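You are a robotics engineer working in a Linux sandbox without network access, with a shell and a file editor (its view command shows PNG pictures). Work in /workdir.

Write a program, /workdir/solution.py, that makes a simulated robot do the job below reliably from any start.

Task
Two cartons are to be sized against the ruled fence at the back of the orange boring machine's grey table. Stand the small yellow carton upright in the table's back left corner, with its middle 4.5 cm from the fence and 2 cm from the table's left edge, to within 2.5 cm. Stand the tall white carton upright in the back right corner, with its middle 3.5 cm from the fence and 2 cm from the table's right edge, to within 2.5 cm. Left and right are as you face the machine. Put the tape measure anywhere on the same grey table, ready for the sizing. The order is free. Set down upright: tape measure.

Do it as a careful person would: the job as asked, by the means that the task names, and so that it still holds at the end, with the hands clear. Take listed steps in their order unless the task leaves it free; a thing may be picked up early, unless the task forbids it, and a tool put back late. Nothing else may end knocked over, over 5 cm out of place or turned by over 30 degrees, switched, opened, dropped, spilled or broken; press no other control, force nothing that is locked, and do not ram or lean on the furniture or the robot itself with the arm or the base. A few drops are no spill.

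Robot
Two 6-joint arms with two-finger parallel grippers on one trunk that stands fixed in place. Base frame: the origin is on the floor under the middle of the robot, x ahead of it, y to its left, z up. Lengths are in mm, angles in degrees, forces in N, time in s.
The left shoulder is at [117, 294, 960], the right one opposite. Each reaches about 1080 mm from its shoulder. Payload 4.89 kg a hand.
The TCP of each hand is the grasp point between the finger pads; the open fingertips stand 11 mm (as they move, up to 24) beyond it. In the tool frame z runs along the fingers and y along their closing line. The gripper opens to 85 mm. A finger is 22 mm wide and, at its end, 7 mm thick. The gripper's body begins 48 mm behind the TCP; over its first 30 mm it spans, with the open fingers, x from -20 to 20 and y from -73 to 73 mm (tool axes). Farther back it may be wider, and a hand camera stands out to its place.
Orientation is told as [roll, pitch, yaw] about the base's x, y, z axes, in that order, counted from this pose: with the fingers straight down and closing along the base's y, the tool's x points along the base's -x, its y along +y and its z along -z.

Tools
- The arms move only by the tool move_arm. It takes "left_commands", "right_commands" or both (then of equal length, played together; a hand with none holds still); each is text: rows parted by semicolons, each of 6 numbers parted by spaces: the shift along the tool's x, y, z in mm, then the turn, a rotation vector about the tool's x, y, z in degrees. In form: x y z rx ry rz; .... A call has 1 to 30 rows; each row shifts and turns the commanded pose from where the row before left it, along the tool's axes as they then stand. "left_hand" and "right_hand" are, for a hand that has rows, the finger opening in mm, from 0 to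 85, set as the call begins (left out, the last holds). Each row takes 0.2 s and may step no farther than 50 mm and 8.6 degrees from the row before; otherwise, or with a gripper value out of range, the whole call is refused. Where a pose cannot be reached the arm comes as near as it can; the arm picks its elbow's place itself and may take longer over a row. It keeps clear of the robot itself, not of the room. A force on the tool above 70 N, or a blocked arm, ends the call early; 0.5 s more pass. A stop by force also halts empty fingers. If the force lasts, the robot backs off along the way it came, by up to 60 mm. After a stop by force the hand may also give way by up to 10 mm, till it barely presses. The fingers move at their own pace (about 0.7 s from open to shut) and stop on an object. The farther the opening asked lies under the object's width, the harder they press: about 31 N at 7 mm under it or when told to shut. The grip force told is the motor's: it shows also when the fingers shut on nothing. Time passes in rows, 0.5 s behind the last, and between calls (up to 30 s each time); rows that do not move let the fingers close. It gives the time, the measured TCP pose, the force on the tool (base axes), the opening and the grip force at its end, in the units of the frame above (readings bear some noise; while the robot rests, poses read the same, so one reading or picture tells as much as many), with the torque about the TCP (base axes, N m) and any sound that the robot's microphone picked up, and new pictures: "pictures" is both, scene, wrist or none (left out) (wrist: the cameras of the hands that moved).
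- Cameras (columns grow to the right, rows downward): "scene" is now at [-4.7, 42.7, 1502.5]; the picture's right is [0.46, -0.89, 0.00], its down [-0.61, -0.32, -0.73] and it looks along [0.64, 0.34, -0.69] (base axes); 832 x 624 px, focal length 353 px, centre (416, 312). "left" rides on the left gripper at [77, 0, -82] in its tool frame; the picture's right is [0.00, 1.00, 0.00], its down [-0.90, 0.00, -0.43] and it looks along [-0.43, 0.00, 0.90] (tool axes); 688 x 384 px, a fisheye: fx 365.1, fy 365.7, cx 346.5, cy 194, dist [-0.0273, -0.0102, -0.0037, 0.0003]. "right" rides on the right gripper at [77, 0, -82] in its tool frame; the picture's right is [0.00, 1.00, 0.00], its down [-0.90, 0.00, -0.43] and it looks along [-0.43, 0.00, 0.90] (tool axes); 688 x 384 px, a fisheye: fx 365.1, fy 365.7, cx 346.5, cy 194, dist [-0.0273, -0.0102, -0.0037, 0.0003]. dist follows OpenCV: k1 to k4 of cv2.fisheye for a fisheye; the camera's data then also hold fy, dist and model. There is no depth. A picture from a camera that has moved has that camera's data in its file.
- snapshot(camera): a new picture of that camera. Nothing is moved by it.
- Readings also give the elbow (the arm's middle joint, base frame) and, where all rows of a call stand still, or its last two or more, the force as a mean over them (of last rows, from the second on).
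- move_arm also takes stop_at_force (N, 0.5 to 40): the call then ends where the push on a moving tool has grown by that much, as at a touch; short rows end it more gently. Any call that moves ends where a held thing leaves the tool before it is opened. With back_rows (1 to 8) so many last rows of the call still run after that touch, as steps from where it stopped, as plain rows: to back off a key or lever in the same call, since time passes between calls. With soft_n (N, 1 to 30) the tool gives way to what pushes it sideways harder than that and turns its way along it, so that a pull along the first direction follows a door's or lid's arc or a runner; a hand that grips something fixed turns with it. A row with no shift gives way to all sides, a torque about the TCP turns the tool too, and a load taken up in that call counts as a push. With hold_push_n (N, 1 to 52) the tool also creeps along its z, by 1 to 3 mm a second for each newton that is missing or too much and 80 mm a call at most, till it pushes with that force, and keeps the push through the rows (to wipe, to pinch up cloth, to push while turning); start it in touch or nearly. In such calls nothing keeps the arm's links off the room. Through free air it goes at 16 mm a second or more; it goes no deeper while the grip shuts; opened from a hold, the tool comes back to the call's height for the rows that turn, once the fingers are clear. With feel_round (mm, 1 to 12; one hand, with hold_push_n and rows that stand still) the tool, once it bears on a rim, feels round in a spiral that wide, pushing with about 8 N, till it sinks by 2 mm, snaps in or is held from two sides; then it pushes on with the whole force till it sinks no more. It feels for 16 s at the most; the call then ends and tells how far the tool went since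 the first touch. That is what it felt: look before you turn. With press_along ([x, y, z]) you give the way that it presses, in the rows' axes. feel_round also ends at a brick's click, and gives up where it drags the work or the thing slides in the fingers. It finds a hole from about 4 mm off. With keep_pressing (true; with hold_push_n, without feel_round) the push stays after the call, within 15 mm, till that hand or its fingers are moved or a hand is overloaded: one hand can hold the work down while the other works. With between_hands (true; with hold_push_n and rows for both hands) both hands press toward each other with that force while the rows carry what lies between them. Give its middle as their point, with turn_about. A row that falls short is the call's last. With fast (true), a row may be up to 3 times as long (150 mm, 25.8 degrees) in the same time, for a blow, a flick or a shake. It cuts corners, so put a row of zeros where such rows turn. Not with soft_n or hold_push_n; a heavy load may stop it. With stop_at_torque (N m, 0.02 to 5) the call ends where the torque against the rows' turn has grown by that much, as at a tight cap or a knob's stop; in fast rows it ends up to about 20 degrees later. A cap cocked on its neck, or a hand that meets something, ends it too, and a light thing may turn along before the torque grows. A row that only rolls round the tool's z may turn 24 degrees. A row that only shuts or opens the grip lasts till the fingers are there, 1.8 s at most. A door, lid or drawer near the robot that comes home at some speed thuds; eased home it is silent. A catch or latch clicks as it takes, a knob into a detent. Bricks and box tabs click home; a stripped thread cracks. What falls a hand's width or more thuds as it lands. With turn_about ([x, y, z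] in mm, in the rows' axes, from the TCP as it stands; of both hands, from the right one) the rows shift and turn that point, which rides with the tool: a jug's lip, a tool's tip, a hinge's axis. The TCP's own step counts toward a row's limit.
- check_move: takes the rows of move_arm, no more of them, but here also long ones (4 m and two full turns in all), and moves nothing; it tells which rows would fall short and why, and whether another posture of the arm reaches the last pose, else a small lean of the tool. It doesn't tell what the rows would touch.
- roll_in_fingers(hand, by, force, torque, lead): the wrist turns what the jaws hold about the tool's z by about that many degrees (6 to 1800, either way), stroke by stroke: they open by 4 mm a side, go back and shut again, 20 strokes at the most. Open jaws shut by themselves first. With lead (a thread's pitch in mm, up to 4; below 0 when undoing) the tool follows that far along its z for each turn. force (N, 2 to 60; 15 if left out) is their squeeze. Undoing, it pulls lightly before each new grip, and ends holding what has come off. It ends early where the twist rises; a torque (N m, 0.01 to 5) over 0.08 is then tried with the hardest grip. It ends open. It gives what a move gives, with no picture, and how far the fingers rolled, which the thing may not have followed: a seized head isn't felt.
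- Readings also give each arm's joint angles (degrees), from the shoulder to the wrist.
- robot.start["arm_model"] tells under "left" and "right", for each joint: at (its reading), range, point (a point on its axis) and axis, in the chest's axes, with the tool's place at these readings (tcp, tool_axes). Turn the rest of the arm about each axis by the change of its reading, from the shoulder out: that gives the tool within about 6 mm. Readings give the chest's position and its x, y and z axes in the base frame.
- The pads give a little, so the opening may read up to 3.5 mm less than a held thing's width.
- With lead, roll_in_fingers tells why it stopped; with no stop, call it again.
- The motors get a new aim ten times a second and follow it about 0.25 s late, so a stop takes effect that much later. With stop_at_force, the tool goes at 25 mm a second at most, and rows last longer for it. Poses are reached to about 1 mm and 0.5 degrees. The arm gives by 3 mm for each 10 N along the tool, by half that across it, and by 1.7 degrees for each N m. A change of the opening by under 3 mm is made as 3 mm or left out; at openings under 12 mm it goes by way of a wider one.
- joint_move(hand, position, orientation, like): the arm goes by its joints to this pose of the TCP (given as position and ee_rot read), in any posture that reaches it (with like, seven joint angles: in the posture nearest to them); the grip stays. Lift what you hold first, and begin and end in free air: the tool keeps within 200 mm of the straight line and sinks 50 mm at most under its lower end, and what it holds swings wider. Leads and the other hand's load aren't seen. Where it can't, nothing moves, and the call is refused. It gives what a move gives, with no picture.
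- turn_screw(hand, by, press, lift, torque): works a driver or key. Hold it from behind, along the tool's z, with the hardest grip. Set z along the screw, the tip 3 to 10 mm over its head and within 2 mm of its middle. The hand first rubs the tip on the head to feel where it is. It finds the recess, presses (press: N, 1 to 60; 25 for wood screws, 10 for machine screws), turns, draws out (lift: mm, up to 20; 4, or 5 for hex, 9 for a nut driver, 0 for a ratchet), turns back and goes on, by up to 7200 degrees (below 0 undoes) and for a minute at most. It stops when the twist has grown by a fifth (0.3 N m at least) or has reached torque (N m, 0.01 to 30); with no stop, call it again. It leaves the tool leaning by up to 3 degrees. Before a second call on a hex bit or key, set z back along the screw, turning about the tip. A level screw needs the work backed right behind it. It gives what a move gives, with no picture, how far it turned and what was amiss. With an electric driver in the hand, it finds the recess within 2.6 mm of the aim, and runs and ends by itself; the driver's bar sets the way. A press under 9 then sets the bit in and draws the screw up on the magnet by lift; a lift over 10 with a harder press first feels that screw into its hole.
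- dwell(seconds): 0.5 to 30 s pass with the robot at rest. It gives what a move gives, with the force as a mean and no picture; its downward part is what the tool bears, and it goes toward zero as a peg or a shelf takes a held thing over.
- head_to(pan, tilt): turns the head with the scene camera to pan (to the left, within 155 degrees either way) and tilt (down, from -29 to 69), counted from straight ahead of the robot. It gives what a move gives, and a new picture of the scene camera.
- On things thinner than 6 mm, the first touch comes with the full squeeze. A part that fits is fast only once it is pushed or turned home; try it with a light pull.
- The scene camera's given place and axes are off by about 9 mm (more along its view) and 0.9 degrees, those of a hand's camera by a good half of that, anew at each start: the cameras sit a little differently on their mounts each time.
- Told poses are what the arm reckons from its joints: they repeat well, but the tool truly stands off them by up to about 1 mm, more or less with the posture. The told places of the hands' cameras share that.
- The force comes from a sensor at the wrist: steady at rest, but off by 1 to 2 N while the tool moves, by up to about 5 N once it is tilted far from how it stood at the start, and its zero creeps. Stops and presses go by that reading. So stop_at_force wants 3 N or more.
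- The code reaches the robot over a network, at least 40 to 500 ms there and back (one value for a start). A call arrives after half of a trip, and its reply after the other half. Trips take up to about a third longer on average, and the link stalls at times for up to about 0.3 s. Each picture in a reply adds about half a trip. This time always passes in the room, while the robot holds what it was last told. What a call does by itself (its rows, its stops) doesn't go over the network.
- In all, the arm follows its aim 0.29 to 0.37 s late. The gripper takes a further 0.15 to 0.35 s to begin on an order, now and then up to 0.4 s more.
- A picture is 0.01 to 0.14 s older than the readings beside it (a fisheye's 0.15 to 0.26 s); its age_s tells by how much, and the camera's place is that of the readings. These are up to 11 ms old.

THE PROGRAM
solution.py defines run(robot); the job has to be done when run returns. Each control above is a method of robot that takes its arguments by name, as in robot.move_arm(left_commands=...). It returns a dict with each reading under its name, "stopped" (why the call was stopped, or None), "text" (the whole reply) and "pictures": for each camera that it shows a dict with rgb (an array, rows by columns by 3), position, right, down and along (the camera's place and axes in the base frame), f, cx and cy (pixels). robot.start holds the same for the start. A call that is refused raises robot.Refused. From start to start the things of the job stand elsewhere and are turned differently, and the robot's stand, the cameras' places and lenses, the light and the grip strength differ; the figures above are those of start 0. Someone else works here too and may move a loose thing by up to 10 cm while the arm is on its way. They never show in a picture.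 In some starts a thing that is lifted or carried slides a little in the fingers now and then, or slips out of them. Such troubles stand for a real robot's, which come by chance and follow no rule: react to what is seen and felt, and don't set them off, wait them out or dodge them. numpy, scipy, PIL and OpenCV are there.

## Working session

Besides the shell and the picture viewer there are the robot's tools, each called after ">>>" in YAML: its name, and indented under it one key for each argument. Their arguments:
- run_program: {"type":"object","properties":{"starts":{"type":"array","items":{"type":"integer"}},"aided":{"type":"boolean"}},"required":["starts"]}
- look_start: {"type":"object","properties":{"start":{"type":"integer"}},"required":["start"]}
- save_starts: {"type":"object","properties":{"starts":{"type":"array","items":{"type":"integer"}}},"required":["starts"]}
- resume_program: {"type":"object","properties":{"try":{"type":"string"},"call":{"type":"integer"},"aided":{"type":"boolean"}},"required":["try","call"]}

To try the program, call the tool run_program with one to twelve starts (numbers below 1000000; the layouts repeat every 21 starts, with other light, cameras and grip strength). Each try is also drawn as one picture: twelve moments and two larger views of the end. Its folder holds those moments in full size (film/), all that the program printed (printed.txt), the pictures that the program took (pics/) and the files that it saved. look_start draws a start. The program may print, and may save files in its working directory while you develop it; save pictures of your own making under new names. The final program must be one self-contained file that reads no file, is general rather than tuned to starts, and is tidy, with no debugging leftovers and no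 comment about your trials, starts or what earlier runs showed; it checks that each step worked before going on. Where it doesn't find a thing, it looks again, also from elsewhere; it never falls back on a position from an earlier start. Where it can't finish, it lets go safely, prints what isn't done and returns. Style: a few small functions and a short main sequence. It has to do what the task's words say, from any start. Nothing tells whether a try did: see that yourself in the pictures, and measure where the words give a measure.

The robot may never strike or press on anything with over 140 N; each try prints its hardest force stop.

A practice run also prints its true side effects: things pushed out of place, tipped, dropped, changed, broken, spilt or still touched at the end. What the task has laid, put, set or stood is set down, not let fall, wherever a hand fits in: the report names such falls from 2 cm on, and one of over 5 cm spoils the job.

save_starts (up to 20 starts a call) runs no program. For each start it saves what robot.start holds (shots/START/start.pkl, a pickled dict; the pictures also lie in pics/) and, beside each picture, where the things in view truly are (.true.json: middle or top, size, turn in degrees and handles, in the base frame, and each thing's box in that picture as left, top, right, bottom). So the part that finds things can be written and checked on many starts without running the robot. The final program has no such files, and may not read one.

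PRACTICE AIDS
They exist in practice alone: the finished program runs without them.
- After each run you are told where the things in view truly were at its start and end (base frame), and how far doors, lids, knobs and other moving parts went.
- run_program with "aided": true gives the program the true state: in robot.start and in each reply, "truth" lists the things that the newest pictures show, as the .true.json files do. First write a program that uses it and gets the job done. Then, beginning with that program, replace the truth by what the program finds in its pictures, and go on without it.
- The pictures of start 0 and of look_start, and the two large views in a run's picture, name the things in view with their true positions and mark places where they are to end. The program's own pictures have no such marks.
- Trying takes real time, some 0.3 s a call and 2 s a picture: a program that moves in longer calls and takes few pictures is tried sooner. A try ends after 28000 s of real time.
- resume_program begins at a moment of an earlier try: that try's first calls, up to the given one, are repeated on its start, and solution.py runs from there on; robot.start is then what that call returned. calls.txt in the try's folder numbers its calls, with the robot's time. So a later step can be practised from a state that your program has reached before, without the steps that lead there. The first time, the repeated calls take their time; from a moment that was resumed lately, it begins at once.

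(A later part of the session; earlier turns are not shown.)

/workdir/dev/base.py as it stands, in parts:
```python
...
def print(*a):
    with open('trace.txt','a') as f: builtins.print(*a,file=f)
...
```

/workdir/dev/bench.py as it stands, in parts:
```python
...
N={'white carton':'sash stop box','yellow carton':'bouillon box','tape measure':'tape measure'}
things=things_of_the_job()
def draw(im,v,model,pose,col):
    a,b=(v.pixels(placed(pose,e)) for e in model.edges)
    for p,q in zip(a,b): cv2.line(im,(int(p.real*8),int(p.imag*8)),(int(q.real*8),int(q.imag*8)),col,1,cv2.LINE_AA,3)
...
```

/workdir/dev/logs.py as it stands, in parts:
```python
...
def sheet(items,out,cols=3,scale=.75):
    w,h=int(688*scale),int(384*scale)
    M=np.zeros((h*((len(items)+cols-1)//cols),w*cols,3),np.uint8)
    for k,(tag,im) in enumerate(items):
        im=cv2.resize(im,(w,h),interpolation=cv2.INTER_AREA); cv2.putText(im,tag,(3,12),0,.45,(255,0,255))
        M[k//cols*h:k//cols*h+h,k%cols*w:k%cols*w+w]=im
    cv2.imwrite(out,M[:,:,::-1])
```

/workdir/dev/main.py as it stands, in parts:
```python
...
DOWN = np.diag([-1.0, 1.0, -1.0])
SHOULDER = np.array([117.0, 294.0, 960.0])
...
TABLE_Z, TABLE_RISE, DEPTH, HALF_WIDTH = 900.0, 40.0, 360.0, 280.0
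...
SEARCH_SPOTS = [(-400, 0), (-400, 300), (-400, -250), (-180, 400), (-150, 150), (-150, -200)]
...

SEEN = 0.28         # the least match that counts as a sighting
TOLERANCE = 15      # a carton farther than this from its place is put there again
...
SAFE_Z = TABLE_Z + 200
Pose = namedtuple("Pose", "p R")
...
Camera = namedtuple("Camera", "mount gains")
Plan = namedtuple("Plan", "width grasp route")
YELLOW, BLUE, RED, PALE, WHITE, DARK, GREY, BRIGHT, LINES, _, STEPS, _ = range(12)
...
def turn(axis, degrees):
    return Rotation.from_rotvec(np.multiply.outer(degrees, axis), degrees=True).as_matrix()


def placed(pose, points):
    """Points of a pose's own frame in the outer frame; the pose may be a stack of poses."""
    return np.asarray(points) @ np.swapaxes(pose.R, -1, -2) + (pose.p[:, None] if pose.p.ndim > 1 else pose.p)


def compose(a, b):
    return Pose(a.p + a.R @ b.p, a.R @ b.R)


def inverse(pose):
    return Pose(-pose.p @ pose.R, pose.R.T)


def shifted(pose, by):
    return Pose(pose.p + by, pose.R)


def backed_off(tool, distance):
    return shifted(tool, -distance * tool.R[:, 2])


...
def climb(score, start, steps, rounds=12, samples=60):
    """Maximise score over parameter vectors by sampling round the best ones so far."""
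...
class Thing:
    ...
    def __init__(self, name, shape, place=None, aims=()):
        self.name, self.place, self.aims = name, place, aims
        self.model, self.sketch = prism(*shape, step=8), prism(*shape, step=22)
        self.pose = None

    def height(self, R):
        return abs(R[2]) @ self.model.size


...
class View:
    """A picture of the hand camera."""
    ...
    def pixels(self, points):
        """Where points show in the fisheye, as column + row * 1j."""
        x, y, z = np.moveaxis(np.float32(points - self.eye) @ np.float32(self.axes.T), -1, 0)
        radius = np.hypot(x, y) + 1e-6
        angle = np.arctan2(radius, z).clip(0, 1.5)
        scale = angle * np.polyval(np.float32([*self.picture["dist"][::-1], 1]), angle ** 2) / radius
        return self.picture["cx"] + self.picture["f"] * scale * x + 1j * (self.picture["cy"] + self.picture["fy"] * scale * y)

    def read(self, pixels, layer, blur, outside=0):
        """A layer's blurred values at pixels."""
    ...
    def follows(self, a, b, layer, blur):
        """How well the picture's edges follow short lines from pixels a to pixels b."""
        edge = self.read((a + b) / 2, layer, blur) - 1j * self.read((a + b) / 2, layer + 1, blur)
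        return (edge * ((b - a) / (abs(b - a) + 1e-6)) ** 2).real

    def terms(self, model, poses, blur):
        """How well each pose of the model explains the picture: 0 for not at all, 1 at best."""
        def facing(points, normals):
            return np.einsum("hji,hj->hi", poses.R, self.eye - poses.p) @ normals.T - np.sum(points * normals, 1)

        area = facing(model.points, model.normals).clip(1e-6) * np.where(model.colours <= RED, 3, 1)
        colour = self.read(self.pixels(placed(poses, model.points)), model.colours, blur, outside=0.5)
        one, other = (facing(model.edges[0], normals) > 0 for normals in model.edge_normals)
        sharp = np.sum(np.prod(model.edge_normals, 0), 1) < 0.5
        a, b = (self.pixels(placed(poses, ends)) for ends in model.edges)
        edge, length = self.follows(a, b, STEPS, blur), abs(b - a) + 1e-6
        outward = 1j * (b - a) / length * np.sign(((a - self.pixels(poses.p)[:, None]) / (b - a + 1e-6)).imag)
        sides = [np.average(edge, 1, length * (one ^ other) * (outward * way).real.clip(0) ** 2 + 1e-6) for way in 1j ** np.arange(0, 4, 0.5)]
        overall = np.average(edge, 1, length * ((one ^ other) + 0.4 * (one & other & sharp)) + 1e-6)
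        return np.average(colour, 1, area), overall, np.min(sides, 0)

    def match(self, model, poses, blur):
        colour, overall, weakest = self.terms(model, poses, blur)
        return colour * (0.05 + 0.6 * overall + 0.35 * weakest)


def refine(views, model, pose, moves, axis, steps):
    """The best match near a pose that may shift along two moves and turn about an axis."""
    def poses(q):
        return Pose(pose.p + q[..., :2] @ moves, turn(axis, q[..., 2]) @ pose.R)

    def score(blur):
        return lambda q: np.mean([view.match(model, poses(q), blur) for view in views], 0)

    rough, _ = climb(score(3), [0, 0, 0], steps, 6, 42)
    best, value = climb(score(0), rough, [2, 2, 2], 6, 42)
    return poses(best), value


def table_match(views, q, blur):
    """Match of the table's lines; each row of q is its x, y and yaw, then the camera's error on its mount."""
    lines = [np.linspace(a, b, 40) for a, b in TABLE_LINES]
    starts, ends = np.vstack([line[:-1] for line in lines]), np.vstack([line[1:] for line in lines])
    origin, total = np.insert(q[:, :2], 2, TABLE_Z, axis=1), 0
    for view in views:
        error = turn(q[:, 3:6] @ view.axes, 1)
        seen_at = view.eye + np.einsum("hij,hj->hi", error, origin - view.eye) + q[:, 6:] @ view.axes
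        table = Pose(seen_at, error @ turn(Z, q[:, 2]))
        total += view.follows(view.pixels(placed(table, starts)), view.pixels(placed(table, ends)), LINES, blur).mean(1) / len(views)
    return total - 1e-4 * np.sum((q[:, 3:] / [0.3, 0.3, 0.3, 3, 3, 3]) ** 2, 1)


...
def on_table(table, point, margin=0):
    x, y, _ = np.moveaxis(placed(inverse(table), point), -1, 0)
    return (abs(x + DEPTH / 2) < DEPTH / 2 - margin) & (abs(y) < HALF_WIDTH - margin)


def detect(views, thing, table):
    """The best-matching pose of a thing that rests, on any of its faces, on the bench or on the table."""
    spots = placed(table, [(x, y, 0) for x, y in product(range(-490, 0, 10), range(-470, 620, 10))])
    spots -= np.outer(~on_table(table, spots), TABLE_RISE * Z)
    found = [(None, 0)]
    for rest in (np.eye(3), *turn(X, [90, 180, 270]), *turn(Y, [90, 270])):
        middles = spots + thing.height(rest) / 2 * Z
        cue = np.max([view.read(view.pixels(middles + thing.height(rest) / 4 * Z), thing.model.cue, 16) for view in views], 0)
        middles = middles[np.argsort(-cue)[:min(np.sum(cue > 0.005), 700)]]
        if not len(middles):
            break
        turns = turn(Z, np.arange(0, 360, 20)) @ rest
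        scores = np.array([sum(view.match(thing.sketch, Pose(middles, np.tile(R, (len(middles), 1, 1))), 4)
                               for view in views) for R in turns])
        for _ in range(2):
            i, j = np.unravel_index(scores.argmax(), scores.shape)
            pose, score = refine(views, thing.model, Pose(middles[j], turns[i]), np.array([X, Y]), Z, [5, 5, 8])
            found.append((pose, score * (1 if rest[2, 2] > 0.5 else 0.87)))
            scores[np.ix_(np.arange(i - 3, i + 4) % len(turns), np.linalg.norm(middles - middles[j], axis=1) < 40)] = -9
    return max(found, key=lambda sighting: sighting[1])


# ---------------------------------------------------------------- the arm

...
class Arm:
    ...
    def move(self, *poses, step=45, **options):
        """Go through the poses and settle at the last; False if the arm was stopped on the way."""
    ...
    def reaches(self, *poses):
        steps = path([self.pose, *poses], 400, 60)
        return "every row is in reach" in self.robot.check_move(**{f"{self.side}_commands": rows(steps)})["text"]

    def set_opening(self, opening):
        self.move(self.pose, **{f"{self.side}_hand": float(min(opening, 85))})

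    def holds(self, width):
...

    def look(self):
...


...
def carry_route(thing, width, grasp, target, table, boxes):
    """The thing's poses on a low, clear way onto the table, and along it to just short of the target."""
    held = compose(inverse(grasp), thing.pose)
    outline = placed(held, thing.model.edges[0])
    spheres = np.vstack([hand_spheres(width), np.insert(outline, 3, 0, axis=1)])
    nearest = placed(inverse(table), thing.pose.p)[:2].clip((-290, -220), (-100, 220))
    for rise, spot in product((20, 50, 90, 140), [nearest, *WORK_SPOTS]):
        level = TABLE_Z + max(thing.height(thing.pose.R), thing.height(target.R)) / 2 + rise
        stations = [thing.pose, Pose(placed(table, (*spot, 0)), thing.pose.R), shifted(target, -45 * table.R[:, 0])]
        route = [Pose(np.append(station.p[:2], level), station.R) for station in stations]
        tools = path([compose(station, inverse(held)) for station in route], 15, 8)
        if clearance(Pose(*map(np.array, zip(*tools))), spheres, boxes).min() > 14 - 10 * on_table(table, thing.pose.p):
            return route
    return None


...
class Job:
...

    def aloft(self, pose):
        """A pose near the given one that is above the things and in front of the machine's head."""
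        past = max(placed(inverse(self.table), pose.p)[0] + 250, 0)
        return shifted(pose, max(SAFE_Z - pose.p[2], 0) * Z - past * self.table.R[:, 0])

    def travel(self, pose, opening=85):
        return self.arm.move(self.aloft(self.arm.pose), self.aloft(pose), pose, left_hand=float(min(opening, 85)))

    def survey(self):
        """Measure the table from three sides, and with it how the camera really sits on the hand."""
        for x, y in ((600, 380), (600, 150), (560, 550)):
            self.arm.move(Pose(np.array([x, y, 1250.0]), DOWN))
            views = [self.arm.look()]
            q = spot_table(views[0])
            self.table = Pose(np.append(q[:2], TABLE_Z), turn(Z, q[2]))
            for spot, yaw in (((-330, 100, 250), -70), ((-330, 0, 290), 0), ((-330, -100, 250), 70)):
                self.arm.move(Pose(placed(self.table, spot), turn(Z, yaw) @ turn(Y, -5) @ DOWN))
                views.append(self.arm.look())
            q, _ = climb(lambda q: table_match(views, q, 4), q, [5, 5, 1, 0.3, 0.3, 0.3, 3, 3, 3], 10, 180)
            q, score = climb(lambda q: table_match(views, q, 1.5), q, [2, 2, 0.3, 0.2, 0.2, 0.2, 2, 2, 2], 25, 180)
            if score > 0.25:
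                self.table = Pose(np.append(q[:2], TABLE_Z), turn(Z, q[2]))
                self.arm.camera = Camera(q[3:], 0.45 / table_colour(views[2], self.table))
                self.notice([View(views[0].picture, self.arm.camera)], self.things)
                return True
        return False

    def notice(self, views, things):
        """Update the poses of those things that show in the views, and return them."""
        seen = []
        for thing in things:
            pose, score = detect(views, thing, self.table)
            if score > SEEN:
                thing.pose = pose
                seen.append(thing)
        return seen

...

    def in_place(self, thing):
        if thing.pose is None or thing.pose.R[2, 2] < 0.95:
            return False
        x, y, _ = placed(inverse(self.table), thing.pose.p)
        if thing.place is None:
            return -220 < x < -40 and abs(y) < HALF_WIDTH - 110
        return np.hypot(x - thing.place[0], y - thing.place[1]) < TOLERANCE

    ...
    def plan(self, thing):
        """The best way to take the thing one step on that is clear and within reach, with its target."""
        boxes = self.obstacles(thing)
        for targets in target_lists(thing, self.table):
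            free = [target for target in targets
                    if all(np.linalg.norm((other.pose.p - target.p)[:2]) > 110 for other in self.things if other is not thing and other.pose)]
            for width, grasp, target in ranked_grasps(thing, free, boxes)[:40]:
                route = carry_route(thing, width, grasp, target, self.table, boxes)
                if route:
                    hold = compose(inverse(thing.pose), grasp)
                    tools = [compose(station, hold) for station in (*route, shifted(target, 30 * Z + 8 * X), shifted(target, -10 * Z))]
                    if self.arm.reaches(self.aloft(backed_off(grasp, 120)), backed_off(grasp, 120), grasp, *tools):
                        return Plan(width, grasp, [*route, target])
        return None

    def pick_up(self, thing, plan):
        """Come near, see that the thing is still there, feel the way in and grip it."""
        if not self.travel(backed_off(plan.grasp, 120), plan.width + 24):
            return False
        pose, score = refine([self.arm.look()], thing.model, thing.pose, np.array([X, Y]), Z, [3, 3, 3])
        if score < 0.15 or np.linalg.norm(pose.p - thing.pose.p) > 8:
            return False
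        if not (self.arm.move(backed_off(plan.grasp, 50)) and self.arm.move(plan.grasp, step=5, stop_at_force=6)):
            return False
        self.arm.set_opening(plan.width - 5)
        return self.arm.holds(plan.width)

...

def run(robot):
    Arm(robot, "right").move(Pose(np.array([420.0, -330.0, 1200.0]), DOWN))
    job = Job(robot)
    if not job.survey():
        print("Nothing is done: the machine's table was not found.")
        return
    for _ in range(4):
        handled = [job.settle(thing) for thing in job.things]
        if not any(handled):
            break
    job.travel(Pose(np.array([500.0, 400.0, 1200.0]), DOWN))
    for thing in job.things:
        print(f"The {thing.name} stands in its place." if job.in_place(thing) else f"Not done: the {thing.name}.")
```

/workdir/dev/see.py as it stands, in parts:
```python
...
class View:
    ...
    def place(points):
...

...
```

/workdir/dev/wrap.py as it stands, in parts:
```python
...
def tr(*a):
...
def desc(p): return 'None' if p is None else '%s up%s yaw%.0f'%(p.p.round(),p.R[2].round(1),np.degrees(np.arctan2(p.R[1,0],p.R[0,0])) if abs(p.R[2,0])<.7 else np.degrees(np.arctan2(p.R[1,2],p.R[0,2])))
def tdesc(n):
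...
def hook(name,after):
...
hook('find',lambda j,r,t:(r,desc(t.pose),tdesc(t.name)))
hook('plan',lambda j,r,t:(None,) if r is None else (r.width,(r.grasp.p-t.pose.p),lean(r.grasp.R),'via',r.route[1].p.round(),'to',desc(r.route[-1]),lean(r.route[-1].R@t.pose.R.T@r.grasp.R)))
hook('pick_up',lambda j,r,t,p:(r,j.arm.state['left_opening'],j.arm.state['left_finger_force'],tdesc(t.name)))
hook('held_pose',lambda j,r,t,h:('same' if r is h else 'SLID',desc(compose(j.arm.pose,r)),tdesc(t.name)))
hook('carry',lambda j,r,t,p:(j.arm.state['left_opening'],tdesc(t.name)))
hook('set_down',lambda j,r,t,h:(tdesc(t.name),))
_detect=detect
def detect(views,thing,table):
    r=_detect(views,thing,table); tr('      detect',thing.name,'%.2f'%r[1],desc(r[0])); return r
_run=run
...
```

>>> resume_program:
  try: "008_start0"
  call: 35
  aided: true

```text
start 0: the program ran to its end; ended at 121 s after 105 calls; force stops 0; side effects: none; picture: runs/009_start0/film.png
truly, at the start (base frame, mm): bouillon box middle [623.0, 483.0, 896.0], turned 180.0 degrees; hinge borer table top [910.0, 250.0, 900.0], turned -90.0 degrees; sash stop box middle [617.0, 107.0, 927.0], turned 180.0 degrees; tape measure middle [633.0, 226.0, 893.0], turned -64.0 degrees
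truly, at the end (base frame, mm): bouillon box middle [623.0, 483.0, 896.0], turned 180.0 degrees; hinge borer table top [910.0, 250.0, 900.0], turned -90.0 degrees; sash stop box middle [995.0, -7.0, 967.0], turned 180.0 degrees; tape measure middle [633.0, 226.0, 893.0], turned -64.0 degrees; hinge borer power switch middle [909.0, 200.0, 1167.0], turned to -0.0 degrees (shut 0.0, open 50.0); hinge borer lever middle [999.0, 132.0, 1331.0], turned to -0.0 degrees (shut 0.0, open 65.0); hinge borer quill middle [985.0, 250.0, 1140.0], slid to -0.0 (shut 0.0, open 92.0); hinge borer bit middle [985.0, 250.0, 1055.0], turned to 0.0 degrees (shut 0.0, open 360.0); cherry cleat middle [675.0, -410.0, 907.0], turned -86.0 degrees; hinge borer right fence stop middle [1047.0, 40.0, 921.0], slid to 55.0 (shut 0.0, open 140.0); maple cleat middle [675.0, -410.0, 888.0], turned -88.0 degrees; shop rag middle [747.0, -112.0, 861.0], its own corners [[637.0, 3.0, 861.0], [615.0, -195.0, 861.0], [850.0, -222.0, 861.0], [874.0, -24.0, 860.0]], 100% lying open; oak cleat middle [675.0, -410.0, 869.0], turned -90.0 degrees
truly, parts that move: hinge borer power switch turns from 0 (shut) to 50 (open) degrees: -0 at the start, -0 to -0 on the way, -0 at the end; hinge borer quill slides from 0 (shut) to 92 (open) mm: -0 at the start, -0 to -0 on the way, -0 at the end; hinge borer bit turns from 0 (shut) to 360 (open) degrees: 0 at the start, 0 to 0 on the way, 0 at the end; hinge borer lever turns from 0 (shut) to 65 (open) degrees: -0 at the start, -0 to -0 on the way, -0 at the end; hinge borer left fence stop slides from 0 (shut) to 140 (open) mm: 55 at the start, 55 to 55 on the way, 55 at the end; hinge borer right fence stop slides from 0 (shut) to 140 (open) mm: 55 at the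 start, 55 to 55 on the way, 55 at the end; butt hinges drawer slides from 0 (shut) to 360 (open) mm: 0 at the start, 0 to 0 on the way, 0 at the end; drill press bit turns from 0 (shut) to 360 (open) degrees: 0 at the start, 0 to 0 on the way, 0 at the end
```

```bash
cd /workdir/dev; cat > vt.py <<'E'
from bench import *
L=read('../runs/009_start0'); items=[]; t=things[0]
for l in L:
    im=l[2]['rgb'].copy(); v=View(l[2],Camera(*l[4]['camera']))
    q,s=refine([v],t.model,Pose(np.array([995,-7,967.5]),turn(Z,180)),np.array([X,Y]),Z,[2,2,2])
    items.append(('%s  %.2f'%(l[0][6:],s),im)); print(l[0],'%.2f'%s,np.round(100*np.ravel(v.terms(t.model,Pose(q.p[None],q.R[None]),0))),q.p)
sheet(items,'/tmp/a.png',5,.45)
E
python3 vt.py
```

```text
white 10 800 -80 1150 False False 0.40 [67. 63. 45.] [995.   -4.4 967.5]
white 10 800 0 1150 True False 0.83 [94. 88. 87.] [996.4  -6.2 967.5]
white 10 800 80 1150 True True 0.49 [71. 73. 56.] [997.   -6.5 967.5]
white 10 800 160 1150 True True 0.02 [15. 12.  1.] [991.9 -17.9 967.5]
white 10 800 240 1150 True True 0.21 [59. 48.  6.] [996.  -11.8 967.5]
white 20 850 -80 1150 False False 0.56 [86. 71. 51.] [996.4  -7.9 967.5]
white 20 850 0 1150 True False 0.68 [77. 87. 87.] [995.5  -6.4 967.5]
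white 20 850 80 1150 True True 0.42 [67. 66. 51.] [995.8  -7.4 967.5]
white 20 820 160 1150 True True 0.20 [48. 51. 20.] [995.1  -7.4 967.5]
white 20 820 240 1150 True True 0.41 [71. 67. 36.] [996.7 -10.5 967.5]
white 25 880 -80 1130 False False 0.73 [90. 81. 79.] [997.1  -7.7 967.5]
white 25 880 0 1130 True False 0.50 [82. 74. 32.] [998.8  -6.6 967.5]
white 25 880 80 1130 True True 0.39 [61. 69. 51.] [995.1  -7.  967.5]
white 25 820 160 1130 True True 0.19 [46. 51. 18.] [996.3  -8.4 967.5]
white 25 820 240 1130 True True 0.33 [62. 64. 31.] [996.1  -9.9 967.5]
white 25 880 -80 1190 False False 0.61 [94. 65. 59.] [996.9 -10.3 967.5]
white 25 880 0 1190 False False 0.70 [94. 73. 71.] [995.6  -8.7 967.5]
white 25 880 80 1190 True False 0.50 [70. 77. 59.] [994.7  -6.4 967.5]
white 25 820 160 1190 True True 0.43 [68. 69. 47.] [993.4  -6.7 967.5]
white 25 820 240 1190 True True 0.39 [64. 67. 42.] [996.3 -10.2 967.5]
white 10 780 -80 1230 False False 0.57 [90. 63. 60.] [996.2 -11.6 967.5]
white 10 780 0 1230 False False 0.60 [91. 66. 61.] [995.8 -11.1 967.5]
white 10 780 80 1230 True False 0.48 [75. 71. 47.] [994.6  -6.5 967.5]
white 10 780 160 1230 True True 0.09 [34. 34.  4.] [995.5  -7.7 967.5]
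white 10 780 240 1230 True True 0.24 [59. 52. 12.] [996.   -9.7 967.5]
```

View /tmp/a.png

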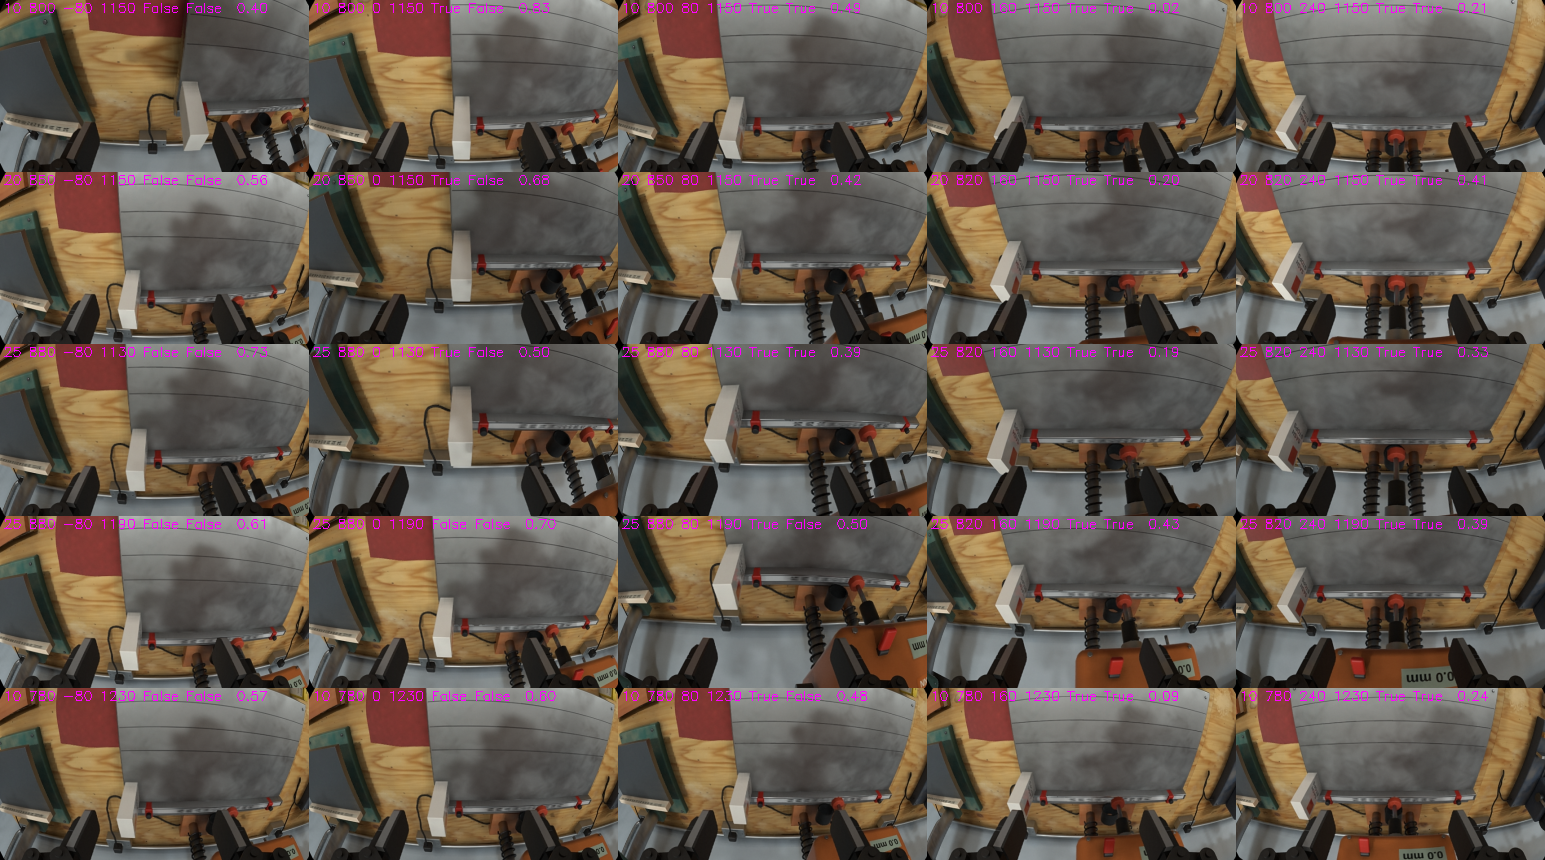

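```bash
cd /workdir/dev; cat > vt2.py <<'E'
from bench import *
L=read('../runs/009_start0')
for l in L:
    _,lean,x,y,z,ok,far=l[0].split(); R=turn(Y,-float(lean))@DOWN
    print(l[0],l[2]['position']-(np.array([x,y,z],float)+R@[77,0,-82]))
E
python3 vt2.py | head -22; sed -n '/^class Job/,$p' main.py | head -5
```

```text
white 10 800 -80 1150 False False [  5.8  -1.6 -47. ]
white 10 800 0 1150 True False [-0.3  1.3 -0.1]
white 10 800 80 1150 True True [ 1.3 -0.2  0. ]
white 10 800 160 1150 True True [ 1.1  1.3 -0.5]
white 10 800 240 1150 True True [ 0.3 -0.2  0.1]
white 20 850 -80 1150 False False [-39.4 130.7  45.6]
white 20 850 0 1150 True False [ 1.5 -0.7 -0.4]
white 20 850 80 1150 True True [ 0.   1.  -0.8]
white 20 820 160 1150 True True [ 0.9  0.6 -0.6]
white 20 820 240 1150 True True [-0.1  0.3 -0.5]
white 25 880 -80 1130 False False [-53.4 110.9  61.4]
white 25 880 0 1130 True False [0.8 0.4 0.2]
white 25 880 80 1130 True True [ 1.1  0.7 -0.6]
white 25 820 160 1130 True True [ 0.   1.  -0.6]
white 25 820 240 1130 True True [ 0.5 -0.4  0.4]
white 25 880 -80 1190 False False [-69.4 130.1  21.3]
white 25 880 0 1190 False False [-56.3  40.1  15.1]
white 25 880 80 1190 True False [ 1.   1.4 -0.7]
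white 25 820 160 1190 True True [ 0.4 -0.1 -1.5]
white 25 820 240 1190 True True [ 1.3 -0.4 -0.3]
white 10 780 -80 1230 False False [ 11.3 142.  -29. ]
white 10 780 0 1230 False False [  9.5  57.6 -27.6]
class Job:
    """The working arm and what it knows of the table and the things."""

    def __init__(self, robot):
        self.arm, self.things, self.table = Arm(robot, "left"), things_of_the_job(), None
```

```bash
cd /workdir/dev; cp main.py main_v1.py; python3 - <<'E'
s=open('main.py').read()
def between(a,b,new):
    global s
    i=s.index(a); j=s.index(b,i); s=s[:i]+new+s[j:]
between('    def terms(','def refine(','''    def match(self, model, poses, blur):
        """How well each pose of the model explains the picture, by its colours, its edges and its weakest side."""
        def facing(points, normals):
            return np.einsum("hji,hj->hi", poses.R, self.eye - poses.p) @ normals.T - np.sum(points * normals, 1)

        area = facing(model.points, model.normals).clip(1e-6) * np.where(model.colours <= RED, 3, 1)
        colour = self.read(self.pixels(placed(poses, model.points)), model.colours, blur, outside=0.5)
        one, other = (facing(model.edges[0], normals) > 0 for normals in model.edge_normals)
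        outline, crease = one ^ other, one & other & (np.sum(np.prod(model.edge_normals, 0), 1) < 0.5)
        a, b = (self.pixels(placed(poses, ends)) for ends in model.edges)
        edge, length = self.follows(a, b, STEPS, blur), abs(b - a) + 1e-6
        outward = 1j * (b - a) / length * np.sign(((a - self.pixels(poses.p)[:, None]) / (b - a + 1e-6)).imag)
        sides = [np.average(edge, 1, length * outline * (outward * 1j ** way).real.clip(0) ** 2 + 1e-6)
                 for way in np.arange(0, 4, 0.5).tolist()]
        overall = np.average(edge, 1, length * (outline + 0.4 * crease) + 1e-6)
        return np.average(colour, 1, area) * (0.05 + 0.6 * overall + 0.35 * np.min(sides, 0))


''')
between('def refine(','def table_match(','''def refine(views, model, pose, steps):
    """The best match near a pose, and its score; steps are how far it may well be shifted along and turned about x, y, z."""
    def poses(q):
        return Pose(pose.p + q[..., :3], turn(q[..., 3:], 1) @ pose.R)

    def score(blur):
        return lambda q: np.mean([view.match(model, poses(q), blur) for view in views], 0)

    freedoms = np.count_nonzero(steps)
    rough, _ = climb(score(3), np.zeros(6), steps, 2 * freedoms, 14 * freedoms)
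    best, value = climb(score(0), rough, 2 * np.sign(steps), 2 * freedoms, 14 * freedoms)
    return poses(best), value


''')
s=s.replace('''            pose, score = refine(views, thing.model, Pose(middles[j], turns[i]), np.array([X, Y]), Z, [5, 5, 8])
''','''            pose, score = refine(views, thing.model, Pose(middles[j], turns[i]), [5, 5, 0, 0, 0, 8])
''')
between('def detect(','    spots = placed(table, [(x, y, 0)','''def resting_matches(views, thing, table):
    """The best poses, with their scores, of a thing that rests on any of its faces on the bench or on the table."""
''')
s=s.replace('    found = [(None, 0)]\n','')
s=s.replace('found.append((pose, score * (1 if rest[2, 2] > 0.5 else 0.87)))','yield pose, score * (1 if rest[2, 2] > 0.5 else 0.87)')
s=s.replace('''    return max(found, key=lambda sighting: sighting[1])
''','''

def detect(views, thing, table, may_lean):
    """The likeliest pose of a thing and its score. It counts as leaning on something only if that fits far better."""
    found = sorted(resting_matches(views, thing, table), key=lambda sighting: -sighting[1])
    if may_lean and found and found[0][1] < 0.4:
        for pose, _ in found[:4]:
            pose, score = refine(views, thing.model, pose, [7, 7, 7, 12, 12, 8])
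            if abs(pose.R[2]).max() < 0.99:
                found.append((pose, 0.8 * score))
    return max(found, key=lambda sighting: sighting[1], default=(None, 0))
''')
between('    def notice(','    def in_place(','''    def notice(self, views, sought=None):
        """Update the poses of the things that show in the views; True if the sought one does."""
        seen = []
        for thing in self.things:
            pose, score = detect(views, thing, self.table, thing is sought)
            if score > (SEEN if thing is sought else GLIMPSED):
                thing.pose = pose
                seen.append(thing)
        return sought in seen

    def views_of(self, spot):
        """Look at a spot from two sides, leaning the hand the more the farther off it lies."""
        lean = np.clip((np.linalg.norm(spot - SHOULDER) - 600) / 9, 0, 32)
        middle = np.array([spot[0] - 35 - 3.8 * lean, spot[1] + (SHOULDER[1] - spot[1]) * lean / 200, TABLE_Z + 260])
        side = 60 * Y * (1 if self.arm.pose.p[1] > spot[1] else -1)
        near, far = (self.off_the_machine(Pose(middle + way, turn(Y, -lean) @ DOWN)) for way in (side, -side))
        self.travel(near)
        views = [self.arm.look()]
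        self.arm.move(far)
        return views + [self.arm.look()]

    def find(self, thing):
        """Look where the thing was last, then all over the bench, until it is seen from nearby."""
        spots = [placed(self.table, (*spot, 0)) for spot in SEARCH_SPOTS]
        if thing.pose is not None:
            spots.insert(0, thing.pose.p)
        for _ in range(len(spots) + 3):
            spot = spots.pop(0)
            if self.notice(self.views_of(spot), thing):
                if np.linalg.norm((thing.pose.p - spot)[:2]) < 60:
                    return True
                spots.insert(0, thing.pose.p)
            if not spots:
                break
        thing.pose = None
        return False

''')
s=s.replace('self.notice([View(views[0].picture, self.arm.camera)], self.things)','self.notice([View(views[0].picture, self.arm.camera)])')
between('    def aloft(','    def travel(','''    def off_the_machine(self, pose, gap=180):
        past = max(placed(inverse(self.table), pose.p)[0] + gap, 0)
        return shifted(pose, -past * self.table.R[:, 0])

    def aloft(self, pose):
        """A pose near the given one that is above the things and well in front of the machine's head."""
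        return self.off_the_machine(shifted(pose, max(SAFE_Z - pose.p[2], 0) * Z), 250)

''')
between('    def pick_up(','def run(robot)','''    def still_there(self, thing):
        pose, score = refine([self.arm.look()], thing.model, thing.pose, [3, 3, 0, 0, 0, 3])
        return score > 0.15 and np.linalg.norm(pose.p - thing.pose.p) < 8

    def pick_up(self, thing, plan):
        """Come near, see that the thing has not been moved, feel the way in and grip it."""
        arm = self.arm
        if not (self.travel(backed_off(plan.grasp, 120), plan.width + 24) and self.still_there(thing)
                and arm.move(backed_off(plan.grasp, 50)) and arm.move(plan.grasp, step=5, stop_at_force=6)):
            return False
        arm.set_opening(plan.width - 5)
        return arm.holds(plan.width)

    def carry(self, plan):
        """Take the gripped thing to just above its target, feeling for the fence; if the way is barred, take it back."""
        *route, above = plan.route
        if self.arm.move(*route, step=20):
            self.arm.move(above, step=5, stop_at_force=5)
        elif self.arm.holds(plan.width):
            self.arm.move(route[0], step=20)

    def set_down(self, thing):
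        """Lower the thing until it touches what is under it."""
        floor = TABLE_Z if on_table(self.table, thing.pose.p) else TABLE_Z - TABLE_RISE
        fall = thing.pose.p[2] - thing.height(thing.pose.R) / 2 - floor
        self.arm.move(shifted(self.arm.pose, -(fall + 15) * Z), step=4, stop_at_force=4)

    def handle(self, thing, plan):
        """One pick and place; whatever happens, it ends with the hand open and drawn back."""
        if self.pick_up(thing, plan):
            held = compose(inverse(plan.grasp), thing.pose)
            self.carry(plan)
            thing.pose = compose(self.arm.pose, held)
            if self.arm.holds(plan.width):
                self.set_down(thing)
        self.arm.set_opening(plan.width + 24)
        self.arm.move(backed_off(self.arm.pose, 75), step=15)

    def settle(self, thing):
        """Look, and handle the thing, until it is seen in its place. True if it had to be handled."""
        for attempt in range(10):
            thing.done = self.find(thing) and self.in_place(thing)
            plan = None if thing.done or thing.pose is None else self.plan(thing)
            if plan is None:
                break
            self.handle(thing, plan)
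        return attempt > 0


''')
s=s.replace('''                    tools = [compose(station, hold) for station in (*route, shifted(target, 30 * Z + 8 * X), shifted(target, -10 * Z))]
                    if self.arm.reaches(self.aloft(backed_off(grasp, 120)), backed_off(grasp, 120), grasp, *tools):
                        return Plan(width, grasp, [*route, target])''','''                    *tools, last = (compose(station, hold) for station in (*route, shifted(target, 12 * Z), shifted(target, -15 * Z)))
                    if self.arm.reaches(self.aloft(backed_off(grasp, 120)), backed_off(grasp, 120), grasp, *tools, last):
                        return Plan(width, grasp, tools)''')
s=s.replace('product((20, 50, 90, 140)','product((24, 50, 90, 140)')
s=s.replace('''        if thing.pose is None or thing.pose.R[2, 2] < 0.95:''','''        if thing.pose.R[2, 2] < 0.99:''')
s=s.replace('        self.pose = None\n','        self.pose, self.done = None, False\n')
s=s.replace('if job.in_place(thing) else','if thing.done else')
s=s.replace('SEEN = 0.28         # the least match that counts as a sighting','SEEN = 0.22         # the least match that counts as a sighting of the thing that is looked for\nGLIMPSED = 0.28     # and of another thing')
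open('main.py','w').write(s)
w=open('wrap.py').read()
w=w.replace("hook('held_pose',lambda j,r,t,h:('same' if r is h else 'SLID',desc(compose(j.arm.pose,r)),tdesc(t.name)))\n","hook('still_there',lambda j,r,t:(r,tdesc(t.name)))\n")
w=w.replace("hook('carry',lambda j,r,t,p:(j.arm.state['left_opening'],tdesc(t.name)))","hook('carry',lambda j,r,p:(j.arm.state['left_opening'],))")
w=w.replace("hook('set_down',lambda j,r,t,h:","hook('set_down',lambda j,r,t:")
w=w.replace("'to',desc(r.route[-1]),lean(r.route[-1].R@t.pose.R.T@r.grasp.R)","'to',desc(compose(r.route[-1],compose(inverse(r.grasp),t.pose))),lean(r.route[-1].R)")
w=w.replace('''def detect(views,thing,table):
    r=_detect(views,thing,table); tr('      detect',thing.name,'%.2f'%r[1],desc(r[0])); return r''','''def detect(views,thing,table,may):
    r=_detect(views,thing,table,may)
    if may or r[1]>GLIMPSED: tr('      detect'+'*'*may,thing.name,'%.2f'%r[1],desc(r[0]))
    return r''')
open('wrap.py','w').write(w)
E
cat > lt.py <<'E'
from bench import *
# usage: lt.py run thing i j [i j ...]: two-view detection on logged pictures
L=read('../runs/'+sys.argv[1]); t=things[int(sys.argv[2])]; idx=list(map(int,sys.argv[3:])); items=[]
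for ij in zip(idx[::2],idx[1::2]):
    V=[View(L[i][2],Camera(*L[i][4]['camera'])) for i in ij]; table=Pose(*L[ij[0]][4]['table'])
    t0=time.time(); p,s=detect(V,t,table,True); print(ij,'%.2f'%s,p.p,p.R[2]*100,[(x['centre'],x['tilt']) for x in L[ij[0]][3] or [] if x['name']==N[t.name]],round(time.time()-t0,1))
    for i,v in zip(ij,V):
        im=L[i][2]['rgb'].copy(); draw(im,v,t.model,p,(255,0,255)); items.append(('%d %.2f'%(i,s),im))
sheet(items,'/tmp/a.png',2,1)
E
python3 lt.py 008_start0 2 34 35 42 43 44 45 30 31; python3 lt.py 008_start0 0 4 5 8 9 18 19 20 21
```

```text
(34, 35) 0.17 [998.5 517.3 931.9] [-27.3   5.7  96. ] [([978.0, 507.0, 949.0], 20)] 1.7
(42, 43) 0.23 [1010.7  496.3  938.3] [41.6 -9.  90.5] [([978.0, 507.0, 949.0], 20)] 1.8
(44, 45) 0.26 [1025.2  512.9  945.5] [81.3  6.5 57.9] [([978.0, 507.0, 949.0], 20)] 1.9
(30, 31) 0.51 [622.5 483.2 896. ] [  0.   0. 100.] [([623.0, 483.0, 896.0], 0)] 1.3
(4, 5) 0.43 [617.  107.7 927.5] [  0.   0. 100.] [([617.0, 107.0, 927.0], 0)] 2.9
(8, 9) 0.20 [995.   -5.8 967.5] [  0.   0. 100.] [([995.0, -7.0, 967.0], 0)] 3.4
(18, 19) 0.25 [995.9 -11.6 967.5] [  0.   0. 100.] [([995.0, -7.0, 967.0], 0)] 3.5
(20, 21) 0.35 [1000.4   -5.4  967.5] [  0.   0. 100.] [([995.0, -7.0, 967.0], 0)] 3.6
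```

```bash
cd /workdir/dev; python3 - <<'E'
s=open('main.py').read()
def between(a,b,new):
    global s
    i=s.index(a); j=s.index(b,i); s=s[:i]+new+s[j:]
between('def refine(','def table_match(','''def refine(views, thing, pose, steps):
    """The best match near a pose, on the same level, and its score; steps are for shifts along x, y and turns about x, y, z."""
    def poses(q):
        R = turn(q[..., 2:], 1) @ pose.R
        rise = (thing.height(R) - thing.height(pose.R)) / 2
        return Pose(pose.p + np.stack([q[..., 0], q[..., 1], rise], -1), R)

    def score(blur):
        return lambda q: np.mean([view.match(thing.model, poses(q), blur) for view in views], 0)

    freedoms = np.count_nonzero(steps)
    rough, _ = climb(score(3), np.zeros(5), steps, 2 * freedoms, 14 * freedoms)
    best, value = climb(score(0), rough, 2 * np.sign(steps), 2 * freedoms, 14 * freedoms)
    return poses(best), value


''')
between('def resting_matches(','# ---------------------------------------------------------------- the arm','''def matches(views, thing, spots, rest, tilt):
    """The two best poses, with their scores, of a thing that rests at one of the spots, tilted as given but turned any way."""
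    middles = spots + thing.height(rest) / 2 * Z
    cue = np.max([view.read(view.pixels(middles + thing.height(rest) / 4 * Z), thing.model.cue, 16) for view in views], 0)
    middles = middles[np.argsort(-cue)[:np.clip(np.sum(cue > 0.005), 1, 700)]]
    turns = turn(Z, np.arange(0, 360, 20)) @ rest
    scores = np.array([sum(view.match(thing.sketch, Pose(middles, np.tile(R, (len(middles), 1, 1))), 4) for view in views)
                       for R in turns])
    for _ in range(2):
        i, j = np.unravel_index(scores.argmax(), scores.shape)
        yield refine(views, thing, Pose(middles[j], turns[i]), [5, 5, tilt, tilt, 8])
        scores[np.ix_(np.arange(i - 3, i + 4) % len(turns), np.linalg.norm(middles - middles[j], axis=1) < 40)] = -1


def detect(views, thing, table, may_lean):
    """The likeliest pose of a thing on the bench or the table, and its score. Lying and leaning must fit better to count."""
    def best(found):
        return max(found, key=lambda sighting: sighting[1])

    spots = placed(table, [(x, y, 0) for x, y in product(range(-490, 0, 10), range(-470, 620, 10))])
    spots -= np.outer(~on_table(table, spots), TABLE_RISE * Z)
    faces = [np.eye(3), *turn(X, [90, 180, 270]), *turn(Y, [90, 270])]
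    found = [(pose, score * (1 if face[2, 2] > 0.5 else 0.87)) for face in faces for pose, score in matches(views, thing, spots, face, 0)]
    pose, score = best(found)
    if may_lean and 0.08 < score < 0.33:
        spots = spots[np.linalg.norm((spots - pose.p)[:, :2], axis=1) < 70]
        for face, axis, angle in product(faces, (X, Y), (-22, 22)):
            found += [(pose, 0.75 * score) for pose, score in matches(views, thing, spots, turn(axis, angle) @ face, 7)]
    return best(found)


''')
s=s.replace('return abs(R[2]) @ self.model.size','return abs(R[..., 2, :]) @ self.model.size')
s=s.replace('refine([self.arm.look()], thing.model, thing.pose, [3, 3, 0, 0, 0, 3])','refine([self.arm.look()], thing, thing.pose, [3, 3, 0, 0, 3])')
open('main.py','w').write(s)
E
python3 lt.py 008_start0 0 4 5 8 9 18 19 20 21;python3 lt.py 008_start0 2 34 35 42 43 44 45 30 31 
```

```text
(4, 5) 0.44 [616.9 107.7 927.5] [  0.   0. 100.] [([617.0, 107.0, 927.0], 0)] 2.5
(8, 9) 0.21 [993.1  -5.9 969. ] [ 4.3  0.1 99.9] [([995.0, -7.0, 967.0], 0)] 10.2
(18, 19) 0.25 [995.8 -11.2 967.5] [  0.   0. 100.] [([995.0, -7.0, 967.0], 0)] 10.1
(20, 21) 0.35 [1000.5   -5.5  967.5] [  0.   0. 100.] [([995.0, -7.0, 967.0], 0)] 2.6
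(34, 35) 0.29 [975.7 507.9 950.5] [-39.5  -0.4  91.9] [([978.0, 507.0, 949.0], 20)] 6.8
(42, 43) 0.24 [980.  501.6 949.1] [-31.9   8.8  94.4] [([978.0, 507.0, 949.0], 20)] 6.7
(44, 45) 0.26 [979.1 509.7 949.1] [-33.4  -3.8  94.2] [([978.0, 507.0, 949.0], 20)] 6.6
(30, 31) 0.51 [622.2 483.1 896. ] [ -0.  -0. 100.] [([623.0, 483.0, 896.0], 0)] 1.2
```

View /tmp/a.png

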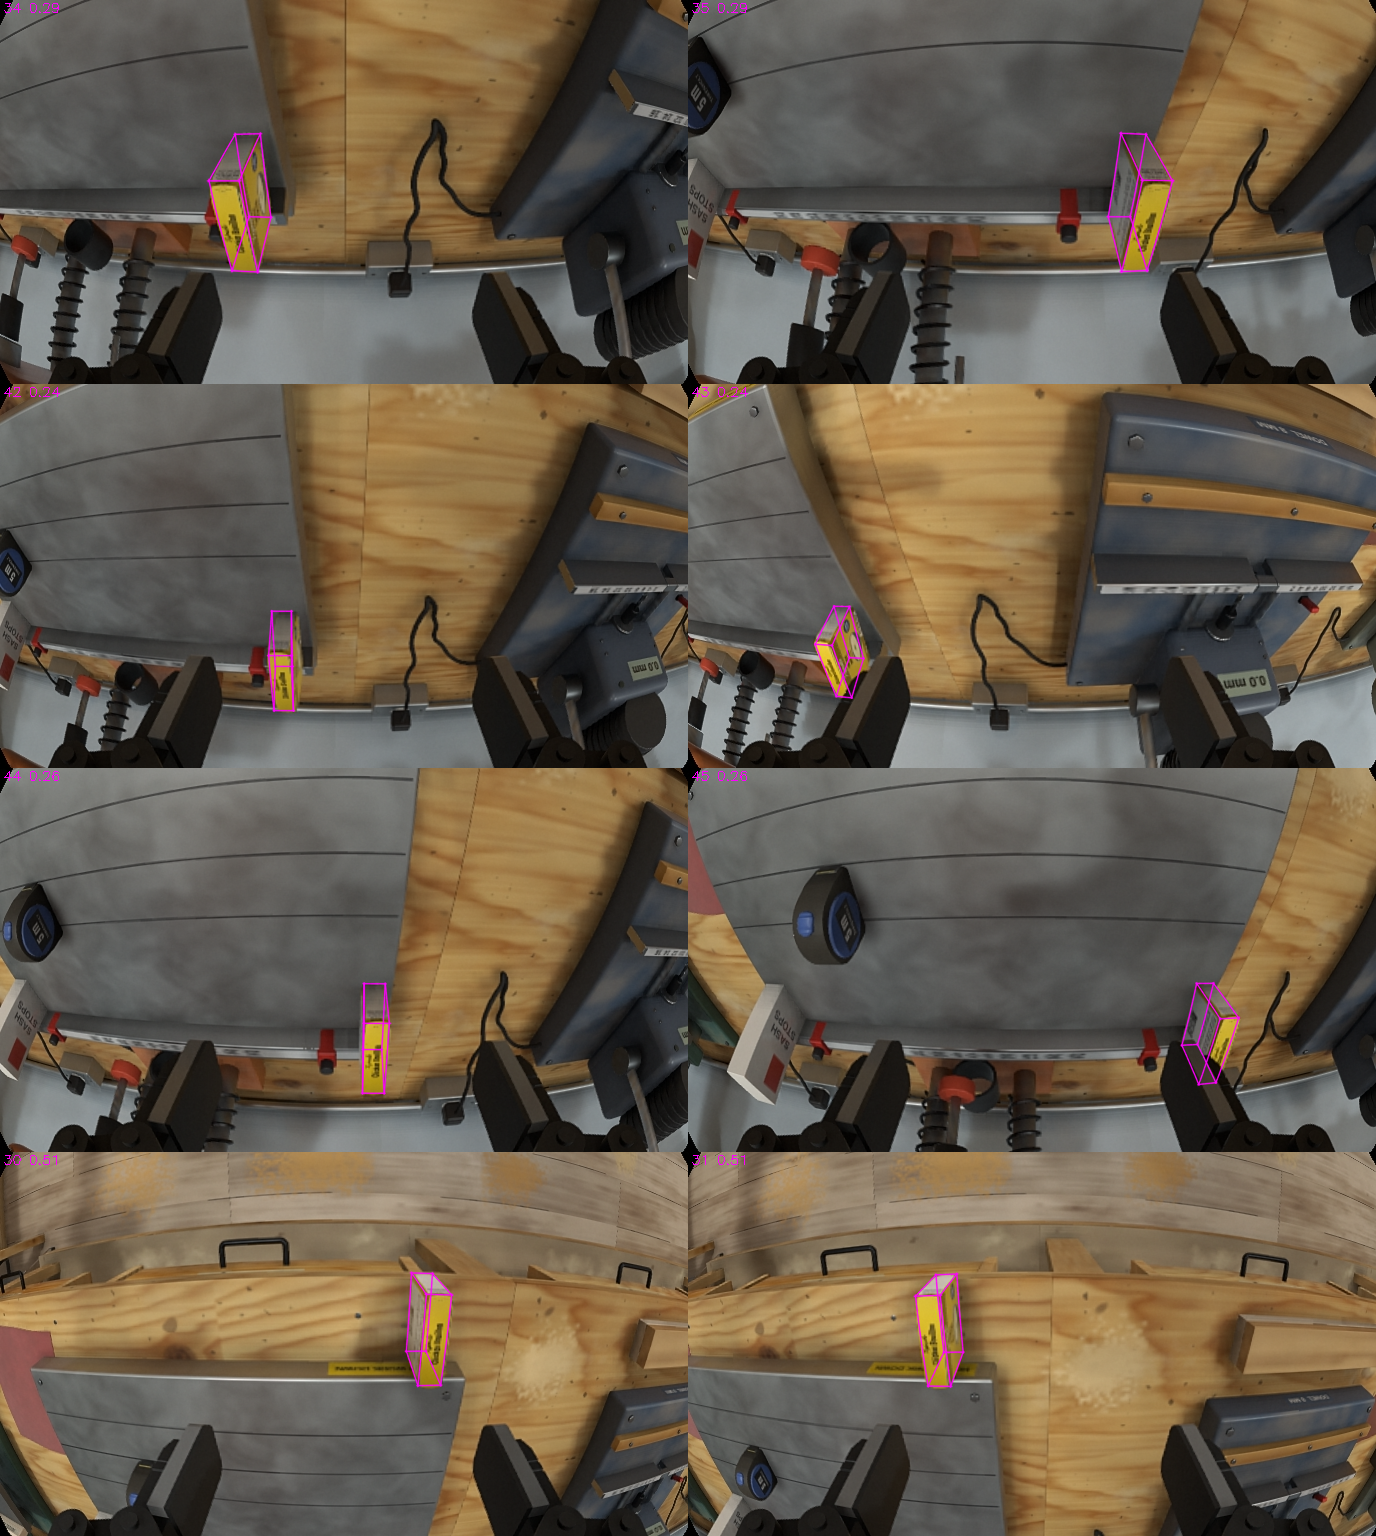

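```bash
cd /workdir; cat dev/main.py dev/wrap.py > solution.py
```

```text
(no output)
```

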